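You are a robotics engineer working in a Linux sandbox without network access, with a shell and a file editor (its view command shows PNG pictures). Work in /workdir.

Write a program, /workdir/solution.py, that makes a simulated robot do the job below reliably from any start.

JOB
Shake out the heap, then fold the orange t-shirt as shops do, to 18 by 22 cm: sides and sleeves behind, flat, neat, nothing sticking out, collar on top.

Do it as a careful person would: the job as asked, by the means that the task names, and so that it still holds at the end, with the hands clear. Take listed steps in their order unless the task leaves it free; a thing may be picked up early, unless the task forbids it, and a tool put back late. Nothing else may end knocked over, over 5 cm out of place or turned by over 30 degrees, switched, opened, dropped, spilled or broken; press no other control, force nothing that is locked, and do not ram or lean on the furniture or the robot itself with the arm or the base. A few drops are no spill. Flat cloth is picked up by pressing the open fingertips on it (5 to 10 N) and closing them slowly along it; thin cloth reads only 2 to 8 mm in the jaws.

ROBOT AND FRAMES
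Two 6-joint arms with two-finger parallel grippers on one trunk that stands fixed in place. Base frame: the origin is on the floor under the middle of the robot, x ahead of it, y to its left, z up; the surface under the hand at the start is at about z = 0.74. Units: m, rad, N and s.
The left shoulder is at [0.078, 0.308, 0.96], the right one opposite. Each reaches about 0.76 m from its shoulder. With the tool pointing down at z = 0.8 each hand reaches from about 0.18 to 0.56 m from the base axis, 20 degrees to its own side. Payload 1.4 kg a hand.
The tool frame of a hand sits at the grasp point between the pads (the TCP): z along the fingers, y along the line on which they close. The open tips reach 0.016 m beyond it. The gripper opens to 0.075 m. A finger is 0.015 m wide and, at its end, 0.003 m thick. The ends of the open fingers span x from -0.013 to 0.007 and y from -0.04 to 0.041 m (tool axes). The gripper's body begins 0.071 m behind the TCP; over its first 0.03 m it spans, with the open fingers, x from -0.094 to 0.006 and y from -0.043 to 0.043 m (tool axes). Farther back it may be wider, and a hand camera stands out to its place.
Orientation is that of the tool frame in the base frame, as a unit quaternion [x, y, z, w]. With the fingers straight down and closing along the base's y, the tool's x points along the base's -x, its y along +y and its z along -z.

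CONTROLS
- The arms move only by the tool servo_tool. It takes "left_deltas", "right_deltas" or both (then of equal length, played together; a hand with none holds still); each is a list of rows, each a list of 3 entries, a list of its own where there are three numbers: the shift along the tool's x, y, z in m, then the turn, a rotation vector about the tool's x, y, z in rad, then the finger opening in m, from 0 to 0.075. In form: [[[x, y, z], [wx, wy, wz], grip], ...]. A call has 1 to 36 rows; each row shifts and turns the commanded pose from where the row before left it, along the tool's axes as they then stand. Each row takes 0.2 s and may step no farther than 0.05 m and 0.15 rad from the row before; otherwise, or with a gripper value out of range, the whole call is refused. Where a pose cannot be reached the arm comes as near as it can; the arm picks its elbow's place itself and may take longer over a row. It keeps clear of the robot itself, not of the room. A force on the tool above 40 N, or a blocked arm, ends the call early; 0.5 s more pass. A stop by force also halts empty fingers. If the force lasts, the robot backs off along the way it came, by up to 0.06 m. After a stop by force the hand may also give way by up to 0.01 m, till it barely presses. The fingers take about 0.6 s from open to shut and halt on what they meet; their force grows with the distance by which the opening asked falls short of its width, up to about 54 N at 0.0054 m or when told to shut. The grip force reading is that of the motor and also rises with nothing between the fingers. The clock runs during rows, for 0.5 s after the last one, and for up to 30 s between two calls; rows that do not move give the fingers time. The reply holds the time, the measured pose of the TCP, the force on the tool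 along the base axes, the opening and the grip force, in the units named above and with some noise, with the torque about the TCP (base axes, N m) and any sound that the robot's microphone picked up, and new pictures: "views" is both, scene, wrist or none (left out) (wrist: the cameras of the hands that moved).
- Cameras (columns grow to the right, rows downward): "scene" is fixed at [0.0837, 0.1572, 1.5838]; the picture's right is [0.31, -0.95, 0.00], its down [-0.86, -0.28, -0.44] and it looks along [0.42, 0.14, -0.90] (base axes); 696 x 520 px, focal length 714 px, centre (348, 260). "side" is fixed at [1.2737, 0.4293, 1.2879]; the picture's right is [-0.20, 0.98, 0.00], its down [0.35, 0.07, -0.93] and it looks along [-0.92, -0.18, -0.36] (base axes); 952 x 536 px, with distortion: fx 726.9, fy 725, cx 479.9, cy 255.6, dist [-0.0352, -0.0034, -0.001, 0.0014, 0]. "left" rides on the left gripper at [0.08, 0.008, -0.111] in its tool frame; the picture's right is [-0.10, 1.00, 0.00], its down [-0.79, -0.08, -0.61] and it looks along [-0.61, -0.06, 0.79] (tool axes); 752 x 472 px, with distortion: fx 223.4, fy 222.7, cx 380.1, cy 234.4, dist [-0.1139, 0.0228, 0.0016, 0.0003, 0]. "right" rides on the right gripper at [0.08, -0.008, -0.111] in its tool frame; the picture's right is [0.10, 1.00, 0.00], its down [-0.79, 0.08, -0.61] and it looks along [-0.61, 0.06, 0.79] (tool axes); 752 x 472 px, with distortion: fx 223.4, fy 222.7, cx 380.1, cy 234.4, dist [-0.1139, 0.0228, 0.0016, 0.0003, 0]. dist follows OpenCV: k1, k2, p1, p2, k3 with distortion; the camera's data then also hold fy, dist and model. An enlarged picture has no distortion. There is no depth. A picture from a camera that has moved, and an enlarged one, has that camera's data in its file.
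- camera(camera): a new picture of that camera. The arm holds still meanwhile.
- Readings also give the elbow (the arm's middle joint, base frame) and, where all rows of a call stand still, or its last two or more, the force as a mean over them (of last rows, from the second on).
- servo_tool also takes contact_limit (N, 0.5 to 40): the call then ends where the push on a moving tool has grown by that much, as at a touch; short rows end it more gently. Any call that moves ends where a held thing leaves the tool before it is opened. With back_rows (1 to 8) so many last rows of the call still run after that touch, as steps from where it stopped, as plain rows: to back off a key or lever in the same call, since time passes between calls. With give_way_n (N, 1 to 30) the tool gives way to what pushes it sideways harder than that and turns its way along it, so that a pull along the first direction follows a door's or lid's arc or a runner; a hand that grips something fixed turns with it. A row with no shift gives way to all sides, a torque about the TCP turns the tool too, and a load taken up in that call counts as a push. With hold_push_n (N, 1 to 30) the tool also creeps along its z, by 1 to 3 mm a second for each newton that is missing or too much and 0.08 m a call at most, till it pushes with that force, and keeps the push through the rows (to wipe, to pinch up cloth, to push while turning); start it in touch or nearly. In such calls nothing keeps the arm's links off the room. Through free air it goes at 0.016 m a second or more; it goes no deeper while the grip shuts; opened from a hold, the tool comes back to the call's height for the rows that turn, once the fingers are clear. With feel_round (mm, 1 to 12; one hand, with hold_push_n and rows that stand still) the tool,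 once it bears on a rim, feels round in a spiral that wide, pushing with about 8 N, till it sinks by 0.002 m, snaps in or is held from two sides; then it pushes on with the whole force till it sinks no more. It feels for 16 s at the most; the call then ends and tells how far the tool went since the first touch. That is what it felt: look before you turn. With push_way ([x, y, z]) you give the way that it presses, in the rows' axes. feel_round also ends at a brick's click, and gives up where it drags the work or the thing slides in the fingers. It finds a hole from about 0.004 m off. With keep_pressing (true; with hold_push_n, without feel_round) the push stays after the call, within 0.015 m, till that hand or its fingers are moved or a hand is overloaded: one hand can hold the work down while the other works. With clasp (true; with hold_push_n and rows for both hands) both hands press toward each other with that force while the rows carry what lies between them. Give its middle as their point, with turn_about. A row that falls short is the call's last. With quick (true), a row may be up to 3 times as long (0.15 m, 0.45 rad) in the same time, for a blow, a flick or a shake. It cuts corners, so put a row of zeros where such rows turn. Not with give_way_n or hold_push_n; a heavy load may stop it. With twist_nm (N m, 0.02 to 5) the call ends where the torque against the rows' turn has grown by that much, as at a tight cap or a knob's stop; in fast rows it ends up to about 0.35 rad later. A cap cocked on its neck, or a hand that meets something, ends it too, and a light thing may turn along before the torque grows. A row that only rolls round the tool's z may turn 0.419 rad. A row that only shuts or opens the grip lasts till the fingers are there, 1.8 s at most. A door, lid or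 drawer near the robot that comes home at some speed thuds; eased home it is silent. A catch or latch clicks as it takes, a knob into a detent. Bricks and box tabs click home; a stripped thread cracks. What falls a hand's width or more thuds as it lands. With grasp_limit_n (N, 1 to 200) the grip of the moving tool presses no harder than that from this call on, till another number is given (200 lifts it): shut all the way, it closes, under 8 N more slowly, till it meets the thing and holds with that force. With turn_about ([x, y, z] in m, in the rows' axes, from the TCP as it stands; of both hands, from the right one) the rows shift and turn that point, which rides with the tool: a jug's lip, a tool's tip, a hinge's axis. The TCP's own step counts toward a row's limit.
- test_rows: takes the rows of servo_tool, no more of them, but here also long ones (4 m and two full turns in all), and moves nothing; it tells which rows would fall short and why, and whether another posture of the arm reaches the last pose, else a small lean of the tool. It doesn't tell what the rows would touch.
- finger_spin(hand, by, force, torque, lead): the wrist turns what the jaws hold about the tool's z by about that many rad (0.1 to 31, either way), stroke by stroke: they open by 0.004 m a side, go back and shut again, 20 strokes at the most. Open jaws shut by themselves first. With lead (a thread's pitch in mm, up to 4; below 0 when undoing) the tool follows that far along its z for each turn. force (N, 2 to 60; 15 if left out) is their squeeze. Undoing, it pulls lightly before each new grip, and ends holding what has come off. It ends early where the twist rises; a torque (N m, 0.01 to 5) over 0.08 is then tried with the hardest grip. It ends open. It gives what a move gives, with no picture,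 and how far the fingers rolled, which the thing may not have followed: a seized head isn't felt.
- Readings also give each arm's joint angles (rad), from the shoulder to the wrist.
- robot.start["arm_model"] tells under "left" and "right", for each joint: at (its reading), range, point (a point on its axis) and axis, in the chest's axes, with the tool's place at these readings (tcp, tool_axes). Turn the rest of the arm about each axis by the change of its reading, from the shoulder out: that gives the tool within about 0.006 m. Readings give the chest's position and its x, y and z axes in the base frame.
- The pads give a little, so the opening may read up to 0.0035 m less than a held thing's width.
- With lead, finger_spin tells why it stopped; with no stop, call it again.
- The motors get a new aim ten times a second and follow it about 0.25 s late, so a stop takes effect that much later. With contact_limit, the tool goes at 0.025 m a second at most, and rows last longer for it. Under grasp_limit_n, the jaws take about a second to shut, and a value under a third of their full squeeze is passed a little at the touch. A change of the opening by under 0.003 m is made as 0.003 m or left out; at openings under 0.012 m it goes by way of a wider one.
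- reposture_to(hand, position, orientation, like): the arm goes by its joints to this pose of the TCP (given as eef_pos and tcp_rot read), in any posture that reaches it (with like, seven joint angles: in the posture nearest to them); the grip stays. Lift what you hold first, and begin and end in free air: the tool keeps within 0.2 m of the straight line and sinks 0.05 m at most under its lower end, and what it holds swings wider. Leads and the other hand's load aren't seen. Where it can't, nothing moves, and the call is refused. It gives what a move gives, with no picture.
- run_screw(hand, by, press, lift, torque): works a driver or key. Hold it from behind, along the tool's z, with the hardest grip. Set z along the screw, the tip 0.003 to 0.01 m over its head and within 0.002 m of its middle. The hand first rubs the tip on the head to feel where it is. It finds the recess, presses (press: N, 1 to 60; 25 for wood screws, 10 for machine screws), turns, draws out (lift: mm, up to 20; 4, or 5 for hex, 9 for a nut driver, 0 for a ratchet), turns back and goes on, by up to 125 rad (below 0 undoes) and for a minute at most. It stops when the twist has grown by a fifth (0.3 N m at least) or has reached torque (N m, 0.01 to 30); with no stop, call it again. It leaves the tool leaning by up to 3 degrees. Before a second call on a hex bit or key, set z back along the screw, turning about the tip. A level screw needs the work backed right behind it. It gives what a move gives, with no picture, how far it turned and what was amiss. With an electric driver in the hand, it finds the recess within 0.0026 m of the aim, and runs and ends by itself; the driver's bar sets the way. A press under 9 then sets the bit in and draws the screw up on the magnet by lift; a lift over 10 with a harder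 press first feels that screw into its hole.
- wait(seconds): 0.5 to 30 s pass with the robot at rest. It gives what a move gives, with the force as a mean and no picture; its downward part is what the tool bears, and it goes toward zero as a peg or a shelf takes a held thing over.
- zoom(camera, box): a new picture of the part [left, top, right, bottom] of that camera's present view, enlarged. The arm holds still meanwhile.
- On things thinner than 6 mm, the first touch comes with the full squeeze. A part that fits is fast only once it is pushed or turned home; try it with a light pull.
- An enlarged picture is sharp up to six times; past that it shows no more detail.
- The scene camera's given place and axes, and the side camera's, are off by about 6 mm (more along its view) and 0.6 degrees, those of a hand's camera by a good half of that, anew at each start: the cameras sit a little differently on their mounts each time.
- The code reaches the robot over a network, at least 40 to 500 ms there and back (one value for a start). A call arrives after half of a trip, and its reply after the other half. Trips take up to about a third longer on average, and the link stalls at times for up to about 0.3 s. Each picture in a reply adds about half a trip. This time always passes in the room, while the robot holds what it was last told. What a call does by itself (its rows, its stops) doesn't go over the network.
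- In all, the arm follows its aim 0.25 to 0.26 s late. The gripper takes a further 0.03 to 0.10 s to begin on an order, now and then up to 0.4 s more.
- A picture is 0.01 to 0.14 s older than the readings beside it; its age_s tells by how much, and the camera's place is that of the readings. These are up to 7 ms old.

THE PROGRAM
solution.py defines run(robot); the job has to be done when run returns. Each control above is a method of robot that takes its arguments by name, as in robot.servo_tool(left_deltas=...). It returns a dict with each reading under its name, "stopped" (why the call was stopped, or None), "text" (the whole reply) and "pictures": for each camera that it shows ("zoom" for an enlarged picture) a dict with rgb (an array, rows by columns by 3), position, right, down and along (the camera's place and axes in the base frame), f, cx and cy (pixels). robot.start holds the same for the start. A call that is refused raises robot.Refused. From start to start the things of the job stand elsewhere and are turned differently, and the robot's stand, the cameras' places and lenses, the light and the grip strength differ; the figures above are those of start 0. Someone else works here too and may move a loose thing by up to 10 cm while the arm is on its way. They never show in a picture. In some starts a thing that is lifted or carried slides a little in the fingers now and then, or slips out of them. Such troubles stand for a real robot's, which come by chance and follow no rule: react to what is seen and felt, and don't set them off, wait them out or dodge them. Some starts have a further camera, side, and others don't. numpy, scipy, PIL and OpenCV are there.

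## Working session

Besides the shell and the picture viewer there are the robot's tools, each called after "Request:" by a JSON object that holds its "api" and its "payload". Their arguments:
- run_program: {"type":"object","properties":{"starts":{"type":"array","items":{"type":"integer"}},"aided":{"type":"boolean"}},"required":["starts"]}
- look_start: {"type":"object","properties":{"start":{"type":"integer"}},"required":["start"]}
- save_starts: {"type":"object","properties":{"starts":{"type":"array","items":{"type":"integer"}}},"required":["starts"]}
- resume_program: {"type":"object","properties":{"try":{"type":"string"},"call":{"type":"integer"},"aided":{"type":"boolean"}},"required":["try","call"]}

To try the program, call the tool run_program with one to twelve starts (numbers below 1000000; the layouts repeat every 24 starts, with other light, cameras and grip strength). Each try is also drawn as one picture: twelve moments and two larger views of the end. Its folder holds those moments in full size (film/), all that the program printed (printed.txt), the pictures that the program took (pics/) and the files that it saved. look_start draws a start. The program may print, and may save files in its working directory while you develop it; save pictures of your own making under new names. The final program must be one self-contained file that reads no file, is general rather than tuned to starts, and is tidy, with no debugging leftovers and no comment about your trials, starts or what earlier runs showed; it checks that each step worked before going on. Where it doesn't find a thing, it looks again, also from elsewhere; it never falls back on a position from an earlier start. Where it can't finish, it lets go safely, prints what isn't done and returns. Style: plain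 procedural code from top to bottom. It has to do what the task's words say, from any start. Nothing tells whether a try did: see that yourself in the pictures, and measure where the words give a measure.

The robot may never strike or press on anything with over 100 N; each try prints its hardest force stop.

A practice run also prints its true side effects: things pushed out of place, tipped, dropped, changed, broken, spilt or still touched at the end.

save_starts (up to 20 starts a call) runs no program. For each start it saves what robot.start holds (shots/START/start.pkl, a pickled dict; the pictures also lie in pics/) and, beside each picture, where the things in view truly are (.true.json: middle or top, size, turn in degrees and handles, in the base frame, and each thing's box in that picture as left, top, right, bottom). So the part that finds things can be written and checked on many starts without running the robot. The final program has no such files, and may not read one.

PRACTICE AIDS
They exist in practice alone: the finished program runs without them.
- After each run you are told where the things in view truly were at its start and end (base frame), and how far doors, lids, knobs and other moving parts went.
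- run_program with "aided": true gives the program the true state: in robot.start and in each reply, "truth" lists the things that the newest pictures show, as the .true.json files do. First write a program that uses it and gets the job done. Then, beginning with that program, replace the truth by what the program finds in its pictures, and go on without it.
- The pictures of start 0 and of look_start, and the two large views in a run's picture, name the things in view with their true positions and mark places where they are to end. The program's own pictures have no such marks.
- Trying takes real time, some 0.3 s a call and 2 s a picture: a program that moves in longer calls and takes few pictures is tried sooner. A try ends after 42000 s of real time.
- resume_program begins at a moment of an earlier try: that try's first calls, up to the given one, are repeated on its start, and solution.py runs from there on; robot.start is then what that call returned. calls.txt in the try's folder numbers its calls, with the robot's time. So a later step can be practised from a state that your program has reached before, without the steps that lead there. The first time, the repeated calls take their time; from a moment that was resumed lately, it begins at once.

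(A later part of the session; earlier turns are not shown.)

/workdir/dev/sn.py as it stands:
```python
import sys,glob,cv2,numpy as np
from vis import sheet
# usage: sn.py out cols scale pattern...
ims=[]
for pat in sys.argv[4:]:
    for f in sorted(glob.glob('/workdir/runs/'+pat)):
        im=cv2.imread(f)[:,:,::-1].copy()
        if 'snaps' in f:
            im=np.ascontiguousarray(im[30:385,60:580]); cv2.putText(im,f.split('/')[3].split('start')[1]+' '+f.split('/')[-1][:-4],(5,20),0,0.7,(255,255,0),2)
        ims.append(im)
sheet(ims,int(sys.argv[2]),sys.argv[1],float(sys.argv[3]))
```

View /workdir/view/a.png

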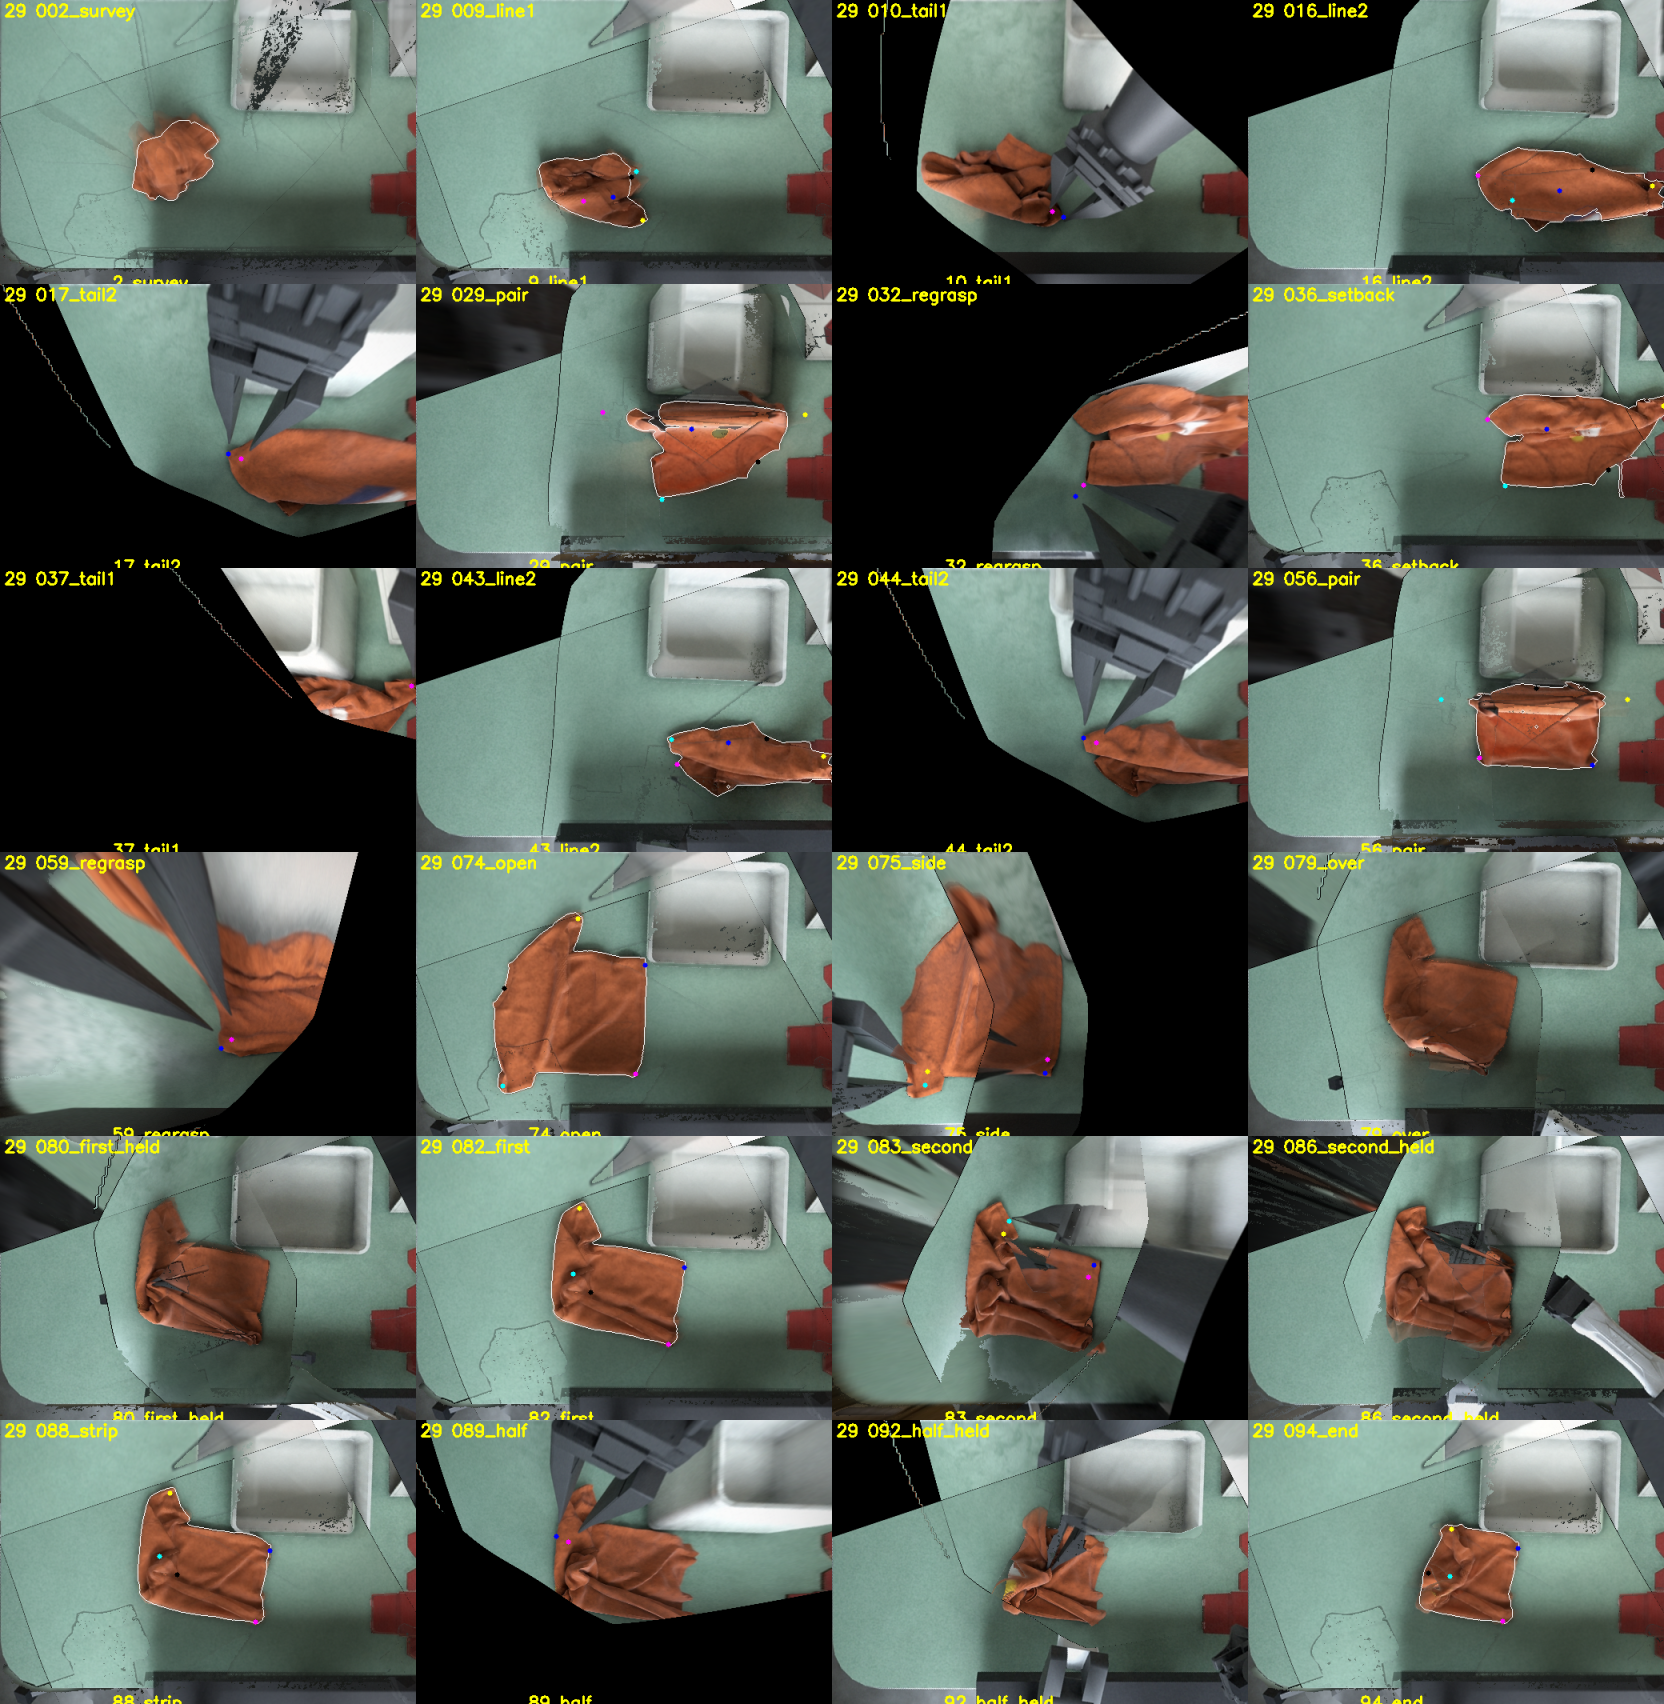

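View /workdir/view/b.png

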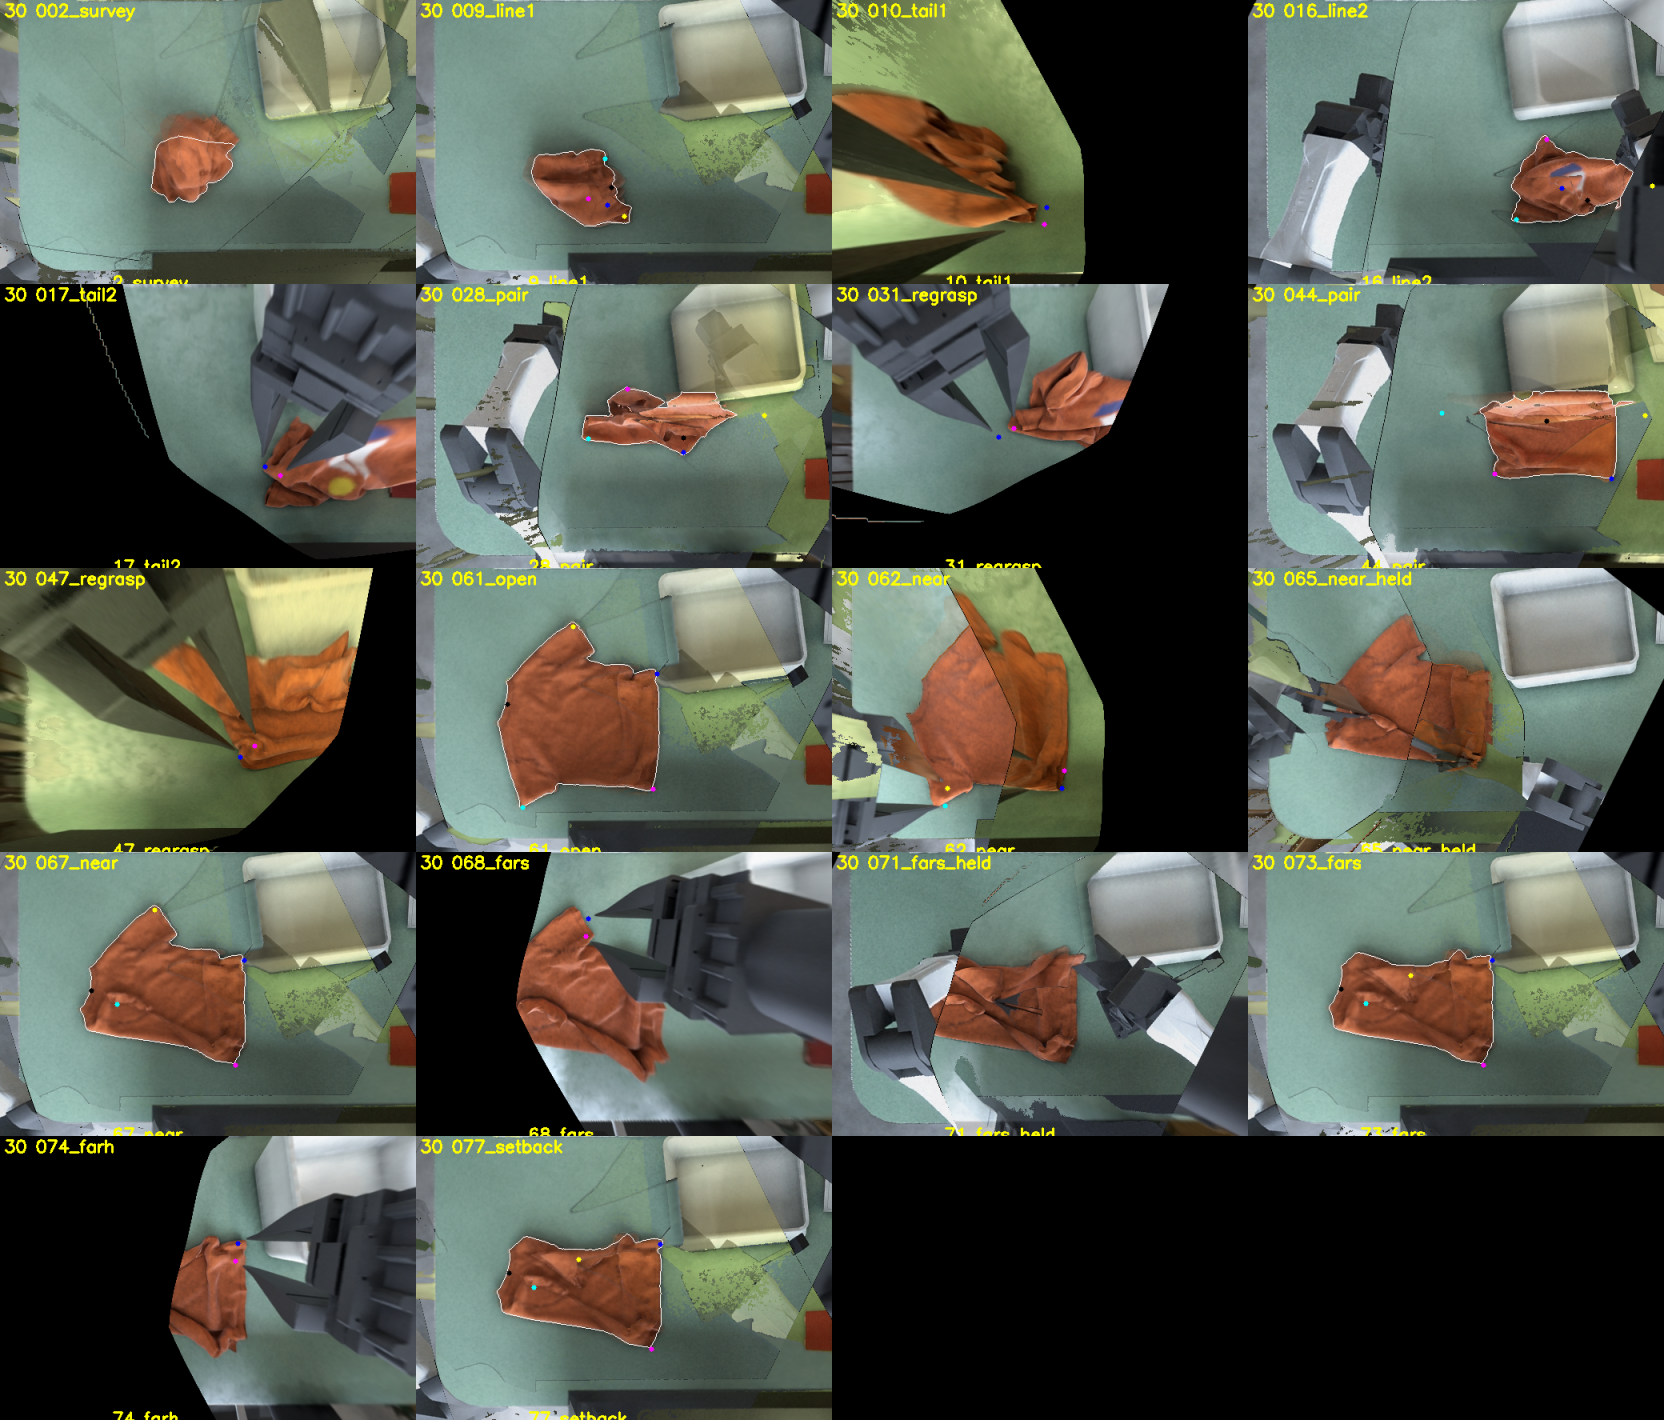

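```bash
cd /workdir/dev; cat > cl.py <<'E'
import sys,pickle,numpy as np
np.set_printoptions(precision=3,suppress=True,linewidth=200)
def load(f):
    out=[]
    with open(f,'rb') as h:
        while True:
            try: out.append(pickle.load(h))
            except EOFError: return out
if __name__=='__main__':
    C=load(f'/workdir/runs/{sys.argv[1]}/calls.pkl')
    for n,name,kw,r,dt in C:
        if int(sys.argv[2])<=n<=int(sys.argv[3]):
            print(n,name,{k:(len(v) if isinstance(v,list) else v) for k,v in kw.items()},'t',r.get('t'),'real',round(dt))
            if len(sys.argv)>4: print('   ',r['text'][:int(sys.argv[4])].replace('\n',' | '))
            for h in ('left','right'):
                if h+'_deltas' in kw: print('    ',h,np.array(r[h+'_eef_pos']),r[h+'_width'],r[h+'_finger_force'],r[h+'_ft_force'])
E
python cl.py 008_start29 84 86 900; for s in 24 27 31 32 33 34; do echo == $s; grep -B2 SETBACK ../runs/008_start$s/log.txt | cut -c1-170; done
```

```text
84 servo_tool {'views': 'none', 'left_deltas': 4, 'right_deltas': 4} t 201.0 real 41
    t: 201.0 | left_eef_pos: [0.5505, 0.3619, 0.7612] | left_tcp_rot: [0.807, 0.562, 0.161, -0.082] | left_ft_force: [-3.4, -0.5, 6.0] | left_wrist_torque: [0.0, 0.18, 0.04] | left_width: 0.035 | left_finger_force: 0.4 | left_joint angles: [0.065, 0.929, 0.0, 1.491, 0.567, 1.901, -1.887] | left_elbow: [0.291, 0.285, 1.1181] | right_eef_pos: [0.4454, 0.1559, 0.7593] | right_tcp_rot: [-0.499, 0.827, 0.136, 0.221] | right_ft_force: [2.7, 3.2, 3.3] | right_wrist_torque: [-0.06, 0.06, -0.01] | right_width: 0.0338 | right_finger_force: 0.1 | right_joint angles: [0.85, 1.251, 0.0, 0.771, 0.609, 1.449, -0.204] | right_elbow: [0.2389, -0.097, 1.043] | left joints allow a turn about the tool's z of: [0.175, -4.014] | right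 joints allow a turn about the tool's z of: [2.269, -1.745] | chest position: [-0.0001, -0.0002, 0.96] | chest axes: [[1.0, 0.0, 0.0002], [0.0, 1.0, 0.0001], [-0.0002, -0.0001, 1.0]]
     left [0.55  0.362 0.761] 0.035 0.4 [-3.4, -0.5, 6.0]
     right [0.445 0.156 0.759] 0.0338 0.1 [2.7, 3.2, 3.3]
85 servo_tool {'views': 'none', 'left_deltas': 1, 'right_deltas': 1} t 206.8 real 149
    t: 206.8 | left_eef_pos: [0.5499, 0.3636, 0.7607] | left_tcp_rot: [0.805, 0.563, 0.166, -0.089] | left_ft_force: [-2.7, 0.6, 6.9] | left_mean force: [-2.73, 0.01, 6.89] | left_wrist_torque: [-0.05, 0.06, -0.01] | left_width: 0.0042 | left_finger_force: 10.4 | left_joint angles: [0.066, 0.932, 0.0, 1.494, 0.562, 1.918, -1.883] | left_elbow: [0.291, 0.285, 1.1181] | right_eef_pos: [0.4459, 0.1581, 0.7589] | right_tcp_rot: [-0.5, 0.825, 0.138, 0.223] | right_ft_force: [-1.8, -1.1, 3.3] | right_mean force: [-1.48, -1.64, 3.78] | right_wrist_torque: [0.02, -0.03, 0.03] | right_width: 0.0042 | right_finger_force: 9.6 | right_joint angles: [0.85, 1.253, 0.0, 0.771, 0.599, 1.445, -0.204] | right_elbow: [0.239, -0.0961, 1.0419] | left joints allow a turn about the tool's z of: [0.175, -4.014] | right joints allow a turn about the tool's z of: [2.269, -1.745] | chest position: [-0.0001, -0.0002, 0.96] | chest axes: [[1.0, 0.0, 0.0002], [0.0
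     left [0.55  0.364 0.761] 0.0042 10.4 [-2.7, 0.6, 6.9]
     right [0.446 0.158 0.759] 0.0042 9.6 [-1.8, -1.1, 3.3]
86 servo_tool {'views': 'both', 'left_deltas': 4, 'right_deltas': 4} t 208.4 real 47
    t: 208.4 | left_eef_pos: [0.543, 0.3546, 0.7681] | left_tcp_rot: [0.816, 0.567, 0.096, -0.065] | left_ft_force: [-3.3, 0.3, -0.3] | left_wrist_torque: [0.04, -0.04, 0.03] | left_width: 0.0042 | left_finger_force: 10.6 | left_joint angles: [0.047, 0.922, 0.0, 1.41, 0.735, 1.791, -1.888] | left_elbow: [0.29, 0.2891, 1.1189] | right_eef_pos: [0.4455, 0.1411, 0.7624] | right_tcp_rot: [-0.513, 0.824, 0.131, 0.202] | right_ft_force: [-1.3, -0.4, -0.6] | right_wrist_torque: [0.05, -0.02, 0.0] | right_width: 0.0042 | right_finger_force: 9.2 | right_joint angles: [0.831, 1.229, 0.0, 0.792, 0.653, 1.429, -0.25] | right_elbow: [0.241, -0.101, 1.048] | left joints allow a turn about the tool's z of: [0.0, -4.014] | right joints allow a turn about the tool's z of: [2.269, -1.745] | chest position: [0.0001, -0.0001, 0.96] | chest axes: [[1.0, 0.0, 0.0], [0.0, 1.0, 0.0], [0.0, 0.0, 1.0]]
     left [0.543 0.355 0.768] 0.0042 10.6 [-3.3, 0.3, -0.3]
     right [0.446 0.141 0.762] 0.0042 9.2 [-1.3, -0.4, -0.6]
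== 24
[10 t39.1]   refine no cloth where it was expected
[10 t39.1]    right agreed 36.0 shift [-2.661  2.432 -0.92 ] lag [-0.424  0.97   0.   ]
[11 t40.2] SETBACK a hand fell short of its aim
[13 t45.0] setback [('scene', None), ('right', np.float64(85.0)), ('left', np.float64(105.0))] open 0.29 area 0.0424 top 0.819 [[0.345, 0.425, 0.741], [0.334, 0.381, 0.75
[15 t50.0] heap [0.319 0.353] 0.0 [0.8, 0.1, 0.5]
[15 t50.0] SETBACK left hand is empty
== 27
[4 t14.7] heap [0.368 0.357] 0.0075 [0.0, 1.5, 0.2]
[9 t28.6] line1 [('scene', None), ('right', np.float64(86.0)), ('left', np.float64(87.0))] open 0.25 area 0.0355 top 0.825 [[0.378, 0.418, 0.741], [0.335, 0.411, 0.749], 
[9 t28.6] SETBACK no cloth where it was expected
--
[19 t56.9]   refine no cloth where it was expected
[19 t56.9]    right agreed 0.0 shift [0. 0. 0.] lag [0.11  0.154 0.   ]
[20 t58.1] SETBACK a hand fell short of its aim
== 31
[10 t34.0]   refine no cloth where it was expected
[10 t34.0]    right agreed 13.0 shift [-1.301 -0.056 -3.945] lag [ 0.596 -0.554  0.   ]
[11 t34.8] SETBACK a hand fell short of its aim
[13 t40.1] setback [('scene', None), ('right', np.float64(60.0)), ('left', np.float64(114.0))] open 0.28 area 0.0409 top 0.819 [[0.371, 0.414, 0.741], [0.325, 0.391, 0.74
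[15 t44.8] heap [0.318 0.351] 0.0 [0.3, 1.5, 1.3]
[15 t44.8] SETBACK left hand is empty
== 32
[10 t31.9]   refine no cloth where it was expected
[10 t31.9]    right agreed 0.0 shift [0. 0. 0.] lag [-0.013 -2.098  0.   ]
[11 t33.0] SETBACK a hand fell short of its aim
[13 t38.1] setback [('scene', None), ('right', np.float64(101.0)), ('left', np.float64(100.0))] open 0.29 area 0.0425 top 0.806 [[0.359, 0.401, 0.741], [0.346, 0.38, 0.75
[15 t43.3] heap [0.319 0.348] 0.0 [-0.1, 0.2, -0.1]
[15 t43.3] SETBACK left hand is empty
== 33
[32 t72.8] pair 0 4 0.45918767034098407 [[0.454, 0.309, 0.859], [0.355, 0.214, 0.743], [0.376, -0.083, 0.741], [0.388, 0.109, 0.741], [0.455, -0.102, 0.797]]
[34 t75.4] regrasp left [ 0.405 -0.103] [ 0.154 -0.988] heading [8.868 8.868] tilt 0.17 extra 0.0
[35 t78.0] SETBACK a hand fell short of its aim
--
[38 t86.8]   refine [7.333 2.333]
[38 t86.8]    right agreed 23.0 shift [ 0.42  -0.118 -6.325] lag [7.974 4.438 0.   ]
[39 t88.3] SETBACK a hand fell short of its aim
[41 t92.6] SETBACK a hand fell short of its aim
== 34
[35 t95.1]   pressed [('left', array([ 0.913,  2.028, 12.44 ]), np.float64(0.7619), [0.2, -0.8, 2.3])]
[37 t97.7]   closed [('left', 0.0, 45.8)]
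[37 t97.7] SETBACK left hand is empty
--
[66 t163.0]   pressed [('left', array([ 2.272,  1.696, 13.649]), np.float64(0.7626), [-1.3, 1.7, 1.3])]
[68 t165.6]   closed [('left', 0.0, 46.0)]
[68 t165.6] SETBACK left hand is empty
```

```bash
cd /workdir/dev; python - <<'E'
from cl import *
C=load('/workdir/runs/008_start29/calls.pkl')
for n,name,kw,r,dt in C:
    if n in (77,85,91): print(n,kw,r['text'][700:] ,[k for k in r]); print()
import glob
for d in sorted(glob.glob('/workdir/runs/00[458]*/calls.pkl')):
    C=load(d); prev=0; o=[]
    for c in C:
        if len(c)!=5: break
        n,name,kw,r,dt=c
        for h in ('left','right'):
            rows=kw.get(h+'_deltas')
            if rows and len(rows)==1 and rows[0][2]==0 and np.linalg.norm(rows[0][0])<1e-6: o.append((n,h[0],round(r['t']-prev,1),r[h+'_width'],r[h+'_finger_force']))
        prev=r.get('t',prev)
    print(d[14:26],o)
E
for a in "24 10 11" "27 19 20" "31 10 11" "33 34 35" "33 38 39"; do python cl.py 008_start$a | cut -c1-150; done
```

```text
77 {'views': 'none', 'left_deltas': [[[0.0, 0.0, 0.0], [3.4691204214305796e-18, 1.7345602107152898e-18, -5.5011873235866956e-17], 0.0]], 'right_deltas': [[[0.0, 0.0, 0.0], [-3.1037507013404715e-17, 2.775557561562892e-17, 6.669090776055832e-17], 0.0]]} joints allow a turn about the tool's z of: [2.443, -1.745]
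right joints allow a turn about the tool's z of: [0.524, -0.524]
chest position: [-0.0, -0.0003, 0.96]
chest axes: [[1.0, 0.0, 0.0001], [0.0, 1.0, 0.0002], [-0.0001, -0.0002, 1.0]] ['stopped', 'text', 't', 'left_eef_pos', 'left_tcp_rot', 'left_ft_force', 'left_mean force', 'left_wrist_torque', 'left_width', 'left_finger_force', 'left_joint angles', 'left_elbow', 'right_eef_pos', 'right_tcp_rot', 'right_ft_force', 'right_mean force', 'right_wrist_torque', 'right_width', 'right_finger_force', 'right_joint angles', 'right_elbow', "left joints allow a turn about the tool's z of", "right joints allow a turn about the tool's z of", 'chest position', 'chest axes', 'truth', 'pictures']

85 {'views': 'none', 'left_deltas': [[[0.0, 0.0, 0.0], [-2.0676152919164336e-17, -4.5260395734863935e-17, 2.5993242588699384e-16], 0.0]], 'right_deltas': [[[0.0, 0.0, 0.0], [3.0119052767458533e-17, 0.0, -8.242612720806678e-18], 0.0]]} ints allow a turn about the tool's z of: [0.175, -4.014]
right joints allow a turn about the tool's z of: [2.269, -1.745]
chest position: [-0.0001, -0.0002, 0.96]
chest axes: [[1.0, 0.0, 0.0002], [0.0, 1.0, 0.0001], [-0.0002, -0.0001, 1.0]] ['stopped', 'text', 't', 'left_eef_pos', 'left_tcp_rot', 'left_ft_force', 'left_mean force', 'left_wrist_torque', 'left_width', 'left_finger_force', 'left_joint angles', 'left_elbow', 'right_eef_pos', 'right_tcp_rot', 'right_ft_force', 'right_mean force', 'right_wrist_torque', 'right_width', 'right_finger_force', 'right_joint angles', 'right_elbow', "left joints allow a turn about the tool's z of", "right joints allow a turn about the tool's z of", 'chest position', 'chest axes', 'truth', 'pictures']

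91 {'views': 'none', 'left_deltas': [[[0.0, 0.0, 0.0], [-3.4663856726574055e-18, 3.46791631230551e-18, -2.216748035111674e-20], 0.0]]} joints allow a turn about the tool's z of: [1.222, -2.793]
chest position: [-0.0, -0.0002, 0.96]
chest axes: [[1.0, 0.0, 0.0001], [0.0, 1.0, 0.0001], [-0.0001, -0.0001, 1.0]] ['stopped', 'text', 't', 'left_eef_pos', 'left_tcp_rot', 'left_ft_force', 'left_mean force', 'left_wrist_torque', 'left_width', 'left_finger_force', 'left_joint angles', 'left_elbow', 'right_eef_pos', 'right_tcp_rot', 'right_ft_force', 'right_mean force', 'right_wrist_torque', 'right_width', 'right_finger_force', 'right_joint angles', 'right_elbow', "left joints allow a turn about the tool's z of", 'chest position', 'chest axes', 'truth', 'pictures']

008_start24/ [(4, 'l', 5.7, 0.007, 19.2), (15, 'l', 1.3, 0.0, 37.4)]
008_start25/ [(4, 'l', 2.3, 0.0073, 39.7), (13, 'l', 1.6, 0.0, 39.4)]
008_start26/ [(4, 'l', 2.0, 0.0075, 35.9), (13, 'l', 1.7, 0.0, 36.9)]
008_start27/ [(4, 'l', 2.3, 0.0075, 35.5), (13, 'l', 1.4, 0.0018, 52.9)]
008_start28/ [(4, 'l', 5.8, 0.0067, 30.2), (13, 'l', 1.4, 0.0, 42.2)]
008_start29/ [(4, 'l', 5.8, 0.0084, 25.2), (12, 'r', 1.2, 0.0027, 54.1), (19, 'l', 1.2, 0.0023, 53.6), (34, 'l', 1.2, 0.0, 38.4), (39, 'r', 1.3, 0.0027, 53.6), (46, 'l', 1.2, 0.0027, 53.6), (61, 'r', 1.7, 0.003, 54.1), (77, 'l', 2.2, 0.003, 53.5), (77, 'r', 2.2, 0.003, 54.1), (85, 'l', 5.8, 0.0042, 10.4), (85, 'r', 5.8, 0.0042, 9.6), (91, 'l', 5.8, 0.0061, 9.1)]
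008_start30/ [(4, 'l', 5.7, 0.0048, 11.9), (12, 'r', 1.9, 0.0042, 60.2), (19, 'l', 1.7, 0.0042, 60.4), (33, 'l', 1.3, 0.0015, 60.0), (49, 'r', 1.3, 0.003, 60.4), (64, 'l', 1.9, 0.0039, 59.6), (64, 'r', 1.9, 0.0021, 59.9), (70, 'l', 1.1, 0.0021, 60.5)]
008_start31/ [(4, 'l', 5.6, 0.007, 20.6), (15, 'l', 1.2, 0.0, 43.2)]
008_start32/ [(4, 'l', 2.8, 0.0063, 43.9), (15, 'l', 1.3, 0.0, 41.6)]
008_start33/ [(4, 'l', 2.2, 0.0061, 29.9), (13, 'r', 5.6, 0.0041, 16.5), (21, 'l', 1.5, 0.0043, 49.9)]
008_start34/ [(4, 'l', 2.0, 0.008, 51.0), (13, 'r', 5.9, 0.0034, 14.7), (21, 'l', 5.8, 0.0034, 11.6), (37, 'l', 1.2, 0.0, 45.8), (43, 'r', 1.2, 0.0015, 60.1), (51, 'l', 5.8, 0.0038, 12.3), (68, 'l', 1.2, 0.0, 46.0)]
008_start35/ [(4, 'l', 2.2, 0.007, 51.0), (13, 'l', 1.6, 0.0, 45.9)]
10 servo_tool {'views': 'wrist', 'right_deltas': 16} t 39.1 real 8
     right [0.265 0.239 0.832] 0.0451 0.0 [0.2, -0.5, 0.9]
11 servo_tool {'views': 'none', 'right_deltas': 4} t 40.2 real 2
     right [0.265 0.238 0.831] 0.0451 0.0 [-1.1, -3.4, 0.2]
19 servo_tool {'views': 'wrist', 'right_deltas': 17} t 56.9 real 10
     right [0.268 0.212 0.828] 0.036 0.1 [0.0, 1.3, 0.1]
20 servo_tool {'views': 'none', 'right_deltas': 4} t 58.1 real 2
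     right [0.268 0.211 0.828] 0.036 0.1 [-0.7, 1.0, 0.6]
10 servo_tool {'views': 'wrist', 'right_deltas': 17} t 34.0 real 9
     right [0.271 0.232 0.83 ] 0.0451 0.0 [0.5, 1.6, 3.2]
11 servo_tool {'views': 'none', 'right_deltas': 4} t 34.8 real 2
     right [0.271 0.232 0.83 ] 0.0451 0.0 [1.1, 1.1, 2.0]
34 servo_tool {'views': 'none', 'left_deltas': 2} t 75.4 real 18
     left [0.451 0.326 0.924] 0.0349 0.1 [-0.7, 0.4, -1.8]
35 servo_tool {'views': 'wrist', 'left_deltas': 17} t 78.0 real 44
     left [0.418 0.075 0.9  ] 0.0349 0.0 [2.6, -1.0, -0.1]
38 servo_tool {'views': 'wrist', 'right_deltas': 14} t 86.8 real 9
     right [ 0.486 -0.151  0.838] 0.0349 0.0 [-0.6, 1.2, 11.6]
39 servo_tool {'views': 'none', 'right_deltas': 3} t 88.3 real 4
     right [ 0.486 -0.151  0.837] 0.0347 0.1 [-1.3, 1.7, 30.1]
```

```bash
cd /workdir/dev; ls ../shots | tr '\n' ' '; ls ../shots/0 ../shots/0/pics; which gcc cc g++ clang; python - <<'E'
import json,glob,numpy as np,pickle
from cl import load
f=glob.glob('/workdir/shots/0/**/*scene.true.json',recursive=True)[0]; print(json.dumps(json.load(open(f)))[:1800])
for s in range(24):
    T={}
    for f in glob.glob(f'/workdir/shots/{s}/**/*.true.json',recursive=True):
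        j=json.load(open(f)); j=j if isinstance(j,list) else j.get('things',j)
        for x in j: T[x['name']]=x
    o=[]
    for k,x in T.items():
        if 'basin' in k or 'mailer' in k or 'shirt' in k or 'bowl' in k or 'tub' in k: o.append((k[:8],np.round(x.get('middle',x.get('top'))[:2],2).tolist(),round(x.get('turn_deg',x.get('turn',0)))))
    print(s,o)
D=[]
for d in sorted(glob.glob('/workdir/runs/008*/calls.pkl')):
    for n,name,kw,r,dt in load(d):
        for t in r.get('truth',[]):
            P=np.array(t['own_corners']+[t['neck']]); D.append(np.linalg.norm(P[:,None]-P,axis=2))
D=np.array(D); print(len(D)); print(D.max(0).round(3)); print(np.percentile(D,90,axis=0).round(3)); print(t)
E
```

```text
0 1 10 11 12 13 14 15 16 17 18 19 2 20 21 22 23 3 4 5 6 7 8 9 ../shots/0:
pics
start.pkl

../shots/0/pics:
000_left.json
000_left.png
000_left.true.json
000_right.json
000_right.png
000_right.true.json
000_scene.json
000_scene.png
000_scene.true.json
000_side.json
000_side.png
000_side.true.json
{"time_s": 0.0, "things": [{"name": "orange t-shirt", "centre": [0.417, 0.351, 0.772], "corners": [[0.518, 0.3, 0.744], [0.369, 0.468, 0.748], [0.319, 0.395, 0.742], [0.488, 0.251, 0.744]], "top_z": 0.851, "own_corners": [[0.496, 0.355, 0.741], [0.424, 0.346, 0.741], [0.368, 0.449, 0.741], [0.472, 0.274, 0.741]], "lies_open": 0.2, "neck": [0.333, 0.373, 0.745], "box": [182, 211, 371, 346]}, {"name": "red mailer left inner wall", "centre": [0.34, -0.158, 0.741], "handles": [[0.34, -0.134, 0.741]], "moves": "turns", "axis": [1.0, 0.0, 0.0], "pivot": [0.34, -0.19, 0.741], "now": 0.0, "shut_open": [90.0, 0.0], "box": [637, 421, 696, 519]}, {"name": "red mailer left wall top", "centre": [0.34, -0.193, 0.741], "moves": "turns", "axis": [1.0, 0.0, 0.0], "pivot": [0.34, -0.197,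 0.741], "now": 0.0, "shut_open": [90.0, 0.0]}, {"name": "red mailer left outer wall", "centre": [0.34, -0.229, 0.741], "moves": "turns", "axis": [1.0, 0.0, 0.0], "pivot": [0.34, -0.262, 0.741], "now": -0.0, "shut_open": [90.0, 0.0]}, {"name": "red mailer left front ear", "centre": [0.255, -0.241, 0.741], "handles": [[0.259, -0.223, 0.741]], "moves": "turns", "axis": [1.0, 0.0, 0.0], "pivot": [0.253, -0.265, 0.741], "now": -0.0, "shut_open": [90.0, 0.0]}, {"name": "red mailer left back ear", "centre": [0.425, -0.241, 0.741], "handles": [[0.421, -0.223, 0.741]], "moves": "turns", "axis": [1.0, 0.0, 0.0], "pivot": [0.427, -0.265, 0.741], "now": 0.0, "shut_open": [90.0, 0.0]}, {"name": "red mailer left lid wing", "centre": [0.511, -0.249, 0.741], "handles": [[0.522, -0.225, 0.741]], "moves": "turns", "axis": [1.0, 0.0, 0.0], "pivot": [0.51, -0.273, 0.741], "now": 0.0, "shut_open": [90.0, 0.0]}, {"name": "enamel basin", "centre": [0.654, 0.015, 0.78], "size": [0.31, 0.24, 0.08], "yaw": -88.0, "tilt": 0, "footwhich: no gcc in (/usr/local/sbin:/usr/local/bin:/usr/sbin:/usr/bin:/sbin:/bin)
which: no cc in (/usr/local/sbin:/usr/local/bin:/usr/sbin:/usr/bin:/sbin:/bin)
which: no g++ in (/usr/local/sbin:/usr/local/bin:/usr/sbin:/usr/bin:/sbin:/bin)
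which: no clang in (/usr/local/sbin:/usr/local/bin:/usr/sbin:/usr/bin:/sbin:/bin)
Traceback (most recent call last):
  File "<stdin>", line 11, in <module>
TypeError: 'NoneType' object is not subscriptable
```

```bash
cd /workdir/dev; python - <<'E'
import json,glob,numpy as np,pickle
from cl import load
for s in range(24):
    T={}
    for f in glob.glob(f'/workdir/shots/{s}/pics/*.true.json'):
        for x in json.load(open(f))['things']: T[x['name']]=x
    b=T['enamel basin']; m=T.get('red mailer left inner wall'); 
    a=np.radians(b['yaw']); R=np.array([[np.cos(a),-np.sin(a)],[np.sin(a),np.cos(a)]]); C=np.array([[i*0.155,j*0.12] for i in (-1,1) for j in (-1,1)])@R.T+b['centre'][:2]
    k=np.argmax(C@[-1,1]); k2=np.argmax(C@[-1,-1])
    print(s,'basin NL',C[k].round(2),'NR',C[k2].round(2),'mailer',m and m['centre'][:2],'heap',T['orange t-shirt']['centre'][:2])
D=[]
for d in sorted(glob.glob('/workdir/runs/008*/calls.pkl')):
    for n,name,kw,r,dt in load(d):
        for t in r.get('truth',[]):
            P=np.array(t['own_corners']+[t['neck']]); D.append(np.linalg.norm(P[:,None]-P,axis=2))
            if t['lies_open']>0.79: print(d[14:25],n,t['lies_open'],D[-1][np.triu_indices(5,1)].round(3))
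D=np.array(D); print(len(D)); print(D.max(0).round(3))
E
python sn.py a.png 4 0.7 '008_start*/snaps/002_survey.png'
```

```text
0 basin NL [0.53 0.17] NR [ 0.54 -0.14] mailer [0.34, -0.158] heap [0.417, 0.351]
1 basin NL [0.52 0.1 ] NR [ 0.49 -0.21] mailer [0.29, -0.258] heap [0.373, 0.269]
2 basin NL [0.46 0.15] NR [ 0.52 -0.16] mailer [0.29, -0.158] heap [0.373, 0.369]
3 basin NL [0.49 0.18] NR [ 0.51 -0.13] mailer [0.29, -0.158] heap [0.367, 0.351]Traceback (most recent call last):
  File "<stdin>", line 7, in <module>
KeyError: 'enamel basin'
```

View /workdir/view/a.png

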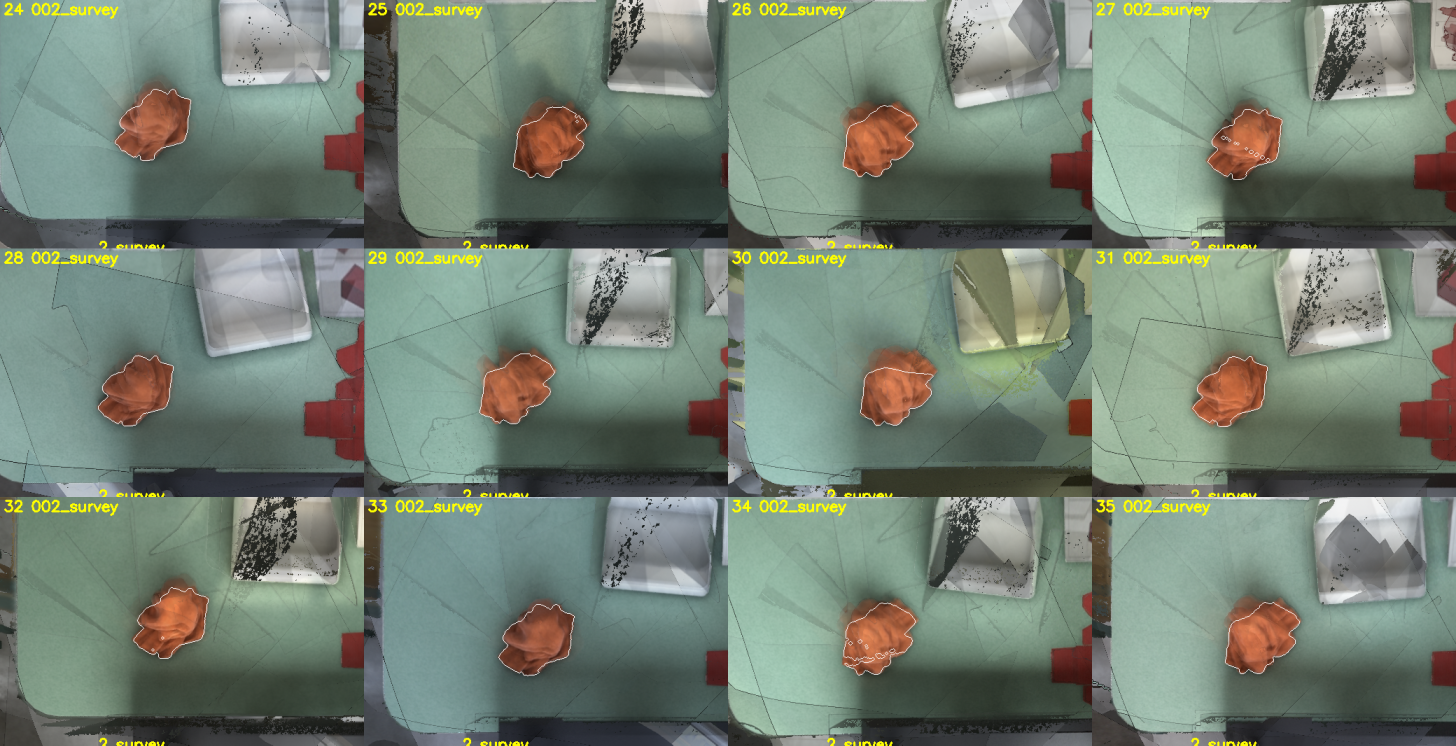

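```bash
cd /workdir/dev; python - <<'E'
import json,glob,numpy as np,pickle
from cl import load
for s in range(24):
    T={}
    for f in glob.glob(f'/workdir/shots/{s}/pics/*.true.json'):
        for x in json.load(open(f))['things']: T[x['name']]=x
    b=[x for k,x in T.items() if x.get('size')==[0.31,0.24,0.08]]; m=T.get('red mailer left inner wall'); 
    if not b: print(s,[k for k in T if 'mailer' not in k]); continue
    b=b[0]
    a=np.radians(b['yaw']); R=np.array([[np.cos(a),-np.sin(a)],[np.sin(a),np.cos(a)]]); C=np.array([[i*0.155,j*0.12] for i in (-1,1) for j in (-1,1)])@R.T+b['centre'][:2]
    k=np.argmax(C@[-1,1]); k2=np.argmax(C@[-1,-1])
    print(s,'basin NL',C[k].round(2),'NR',C[k2].round(2),'mailer',m and m['centre'][:2],'heap',T['orange t-shirt']['centre'][:2])
D=[]
for d in sorted(glob.glob('/workdir/runs/008*/calls.pkl')):
    for n,name,kw,r,dt in load(d):
        for t in r.get('truth',[]):
            P=np.array(t['own_corners']+[t['neck']]); D.append(np.linalg.norm(P[:,None]-P,axis=2))
            if t['lies_open']>0.79: print(d[14:25],n,t['lies_open'],D[-1][np.triu_indices(5,1)].round(3))
D=np.array(D); print(len(D)); print(D.max(0).round(3))
E
```

```text
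0 basin NL [0.53 0.17] NR [ 0.54 -0.14] mailer [0.34, -0.158] heap [0.417, 0.351]
1 basin NL [0.52 0.1 ] NR [ 0.49 -0.21] mailer [0.29, -0.258] heap [0.373, 0.269]
2 basin NL [0.46 0.15] NR [ 0.52 -0.16] mailer [0.29, -0.158] heap [0.373, 0.369]
3 basin NL [0.49 0.18] NR [ 0.51 -0.13] mailer [0.29, -0.158] heap [0.367, 0.351]
4 ['orange t-shirt']
5 basin NL [0.5  0.23] NR [ 0.49 -0.08] mailer [0.29, -0.158] heap [0.373, 0.369]
6 basin NL [0.47 0.13] NR [ 0.51 -0.17] mailer [0.29, -0.208] heap [0.373, 0.319]
7 basin NL [0.46 0.25] NR [ 0.52 -0.06] mailer [0.29, -0.108] heap [0.367, 0.401]
8 basin NL [0.54 0.14] NR [ 0.52 -0.17] mailer [0.34, -0.208] heap [0.417, 0.301]
9 basin NL [0.52 0.13] NR [ 0.49 -0.18] mailer [0.29, -0.208] heap [0.367, 0.301]
10 basin NL [0.52 0.23] NR [ 0.48 -0.08] mailer [0.29, -0.158] heap [0.373, 0.369]
11 ['orange t-shirt', 'leaflet']
12 basin NL [0.44 0.1 ] NR [ 0.52 -0.2 ] mailer [0.29, -0.208] heap [0.373, 0.319]
13 ['orange t-shirt']
14 basin NL [0.53 0.1 ] NR [ 0.52 -0.21] mailer [0.34, -0.258] heap [0.423, 0.269]
15 basin NL [0.47 0.13] NR [ 0.47 -0.18] mailer [0.29, -0.208] heap [0.373, 0.319]
16 ['orange t-shirt']
17 basin NL [0.48 0.13] NR [ 0.51 -0.18] mailer [0.29, -0.208] heap [0.373, 0.319]
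18 basin NL [0.51 0.17] NR [ 0.52 -0.14] mailer [0.29, -0.208] heap [0.373, 0.319]
19 basin NL [0.44 0.12] NR [ 0.51 -0.18] mailer [0.29, -0.208] heap [0.373, 0.319]
20 basin NL [0.49 0.08] NR [ 0.51 -0.23] mailer [0.29, -0.258] heap [0.367, 0.251]
21 ['orange t-shirt']
22 basin NL [0.45 0.08] NR [ 0.52 -0.23] mailer [0.29, -0.258] heap [0.373, 0.269]
23 basin NL [0.46 0.17] NR [ 0.5  -0.13] mailer [0.29, -0.158] heap [0.367, 0.351]
008_start29 74 0.8 [0.274 0.466 0.205 0.356 0.333 0.415 0.392 0.458 0.243 0.253]
008_start29 75 0.8 [0.274 0.466 0.205 0.356 0.333 0.415 0.392 0.458 0.243 0.253]
008_start29 76 0.8 [0.271 0.47  0.205 0.356 0.333 0.409 0.384 0.46  0.243 0.253]
008_start30 59 0.83 [0.282 0.492 0.24  0.38  0.361 0.444 0.414 0.469 0.246 0.254]
008_start30 60 0.84 [0.289 0.474 0.241 0.382 0.328 0.453 0.42  0.469 0.26  0.254]
008_start30 61 0.84 [0.289 0.474 0.241 0.382 0.329 0.453 0.421 0.469 0.26  0.254]
008_start30 62 0.84 [0.289 0.474 0.241 0.382 0.329 0.453 0.421 0.469 0.26  0.254]
008_start30 63 0.84 [0.287 0.473 0.241 0.382 0.314 0.445 0.408 0.47  0.262 0.254]
008_start30 64 0.84 [0.266 0.451 0.257 0.389 0.301 0.431 0.389 0.441 0.224 0.259]
417
[[0.    0.316 0.505 0.341 0.42 ]
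 [0.316 0.    0.37  0.529 0.463]
 [0.505 0.37  0.    0.526 0.278]
 [0.341 0.529 0.526 0.    0.264]
 [0.42  0.463 0.278 0.264 0.   ]]
```

```bash
cd /workdir/runs/008_start29; ls . film; ls pics | grep -v json | tr '\n' ' '; cat ../../dev/vis.py | head -30; cd ../../dev; python sn.py a.png 4 0.6 '008_start29/film/*.png' '008_start29/film/*.jpg'
```

```text
.:
calls.pkl
calls.txt
film
film.png
log.txt
pics
printed.txt
snaps
solution.py
start.pkl
table.pkl
views.pkl

film:
00_0s.png
01_18s.png
02_46s.png
03_59s.png
04_76s.png
05_102s.png
06_116s.png
07_140s.png
08_167s.png
09_190s.png
10_218s.png
11_237s.png
000_left.png 000_right.png 000_scene.png 000_side.png 001_left.png 001_right.png 002_left.png 002_right.png 002_scene.png 012_left.png 012_right.png 012_scene.png 013_right.png 022_left.png 022_scene.png 023_left.png 038_left.png 038_right.png 038_scene.png 041_left.png 046_left.png 046_right.png 046_scene.png 047_right.png 056_left.png 056_scene.png 057_left.png 072_left.png 072_right.png 072_scene.png 075_right.png 093_left.png 093_right.png 093_scene.png 094_left.png 094_right.png 099_left.png 099_right.png 099_scene.png 100_left.png 100_right.png 100_scene.png 102_left.png 102_right.png 102_scene.png 103_left.png 103_right.png 107_left.png 107_right.png 107_scene.png 109_left.png 109_right.png 109_scene.png 110_left.png 113_left.png 113_scene.png 115_left.png 115_right.png 115_scene.png import numpy as np, cv2, json, pickle
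def load(path):
    d=json.load(open(path+'.json')); d['rgb']=cv2.imread(path+'.png')[:,:,::-1].copy()
    for k in ('position','right','down','along'): d[k]=np.array(d[k])
    return d
def project(pic,P):
    d=np.asarray(P,float)-pic['position']
    z=d@pic['along']; zz=np.where(z>1e-3,z,1e-3); x=d@pic['right']/zz; y=d@pic['down']/zz
    r2=x*x+y*y; ok=(z>1e-3)&(r2<6)
    if 'dist' in pic and pic['dist'] is not None:
        k1,k2,p1,p2,k3=pic['dist']; s=1+k1*r2+k2*r2*r2+k3*r2**3
        x,y=x*s+2*p1*x*y+p2*(r2+2*x*x), y*s+p1*(r2+2*y*y)+2*p2*x*y
    uv=np.stack([pic['cx']+pic['f']*x,pic['cy']+pic.get('fy',pic['f'])*y],-1)
    uv[~ok]=-1e4
    return uv
X1,X0,Y1,Y0=0.9,0.0,0.8,-0.4
def top(pic,res=0.002,z=0.741):
    xs=np.arange(X1,X0,-res); ys=np.arange(Y1,Y0,-res)
    X,Y=np.meshgrid(xs,ys,indexing='ij')
    uv=project(pic,np.stack([X,Y,np.full_like(X,z)],-1)).astype(np.float32)-0.5
    return cv2.remap(pic['rgb'],uv[...,0],uv[...,1],cv2.INTER_LINEAR)
def px(p,res=0.002): return (int(round((Y1-p[1])/res)),int(round((X1-p[0])/res)))
def grid(im,res=0.002):
    im=im.copy()
    for x in np.arange(X0,X1,0.1):
        for y in np.arange(Y0,Y1,0.1): cv2.circle(im,px((x,y),res),1,(255,255,0),-1)
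        cv2.putText(im,f'{x:.1f}',(0,px((x,0),res)[1]),0,0.4,(255,255,0),1)
    for y in np.arange(Y0,Y1,0.1): cv2.putText(im,f'{y:.1f}',(px((0,y),res)[0]-10,10),0,0.4,(255,255,0),1)
    return im
def sheet(ims,cols,name,scale=1):
```

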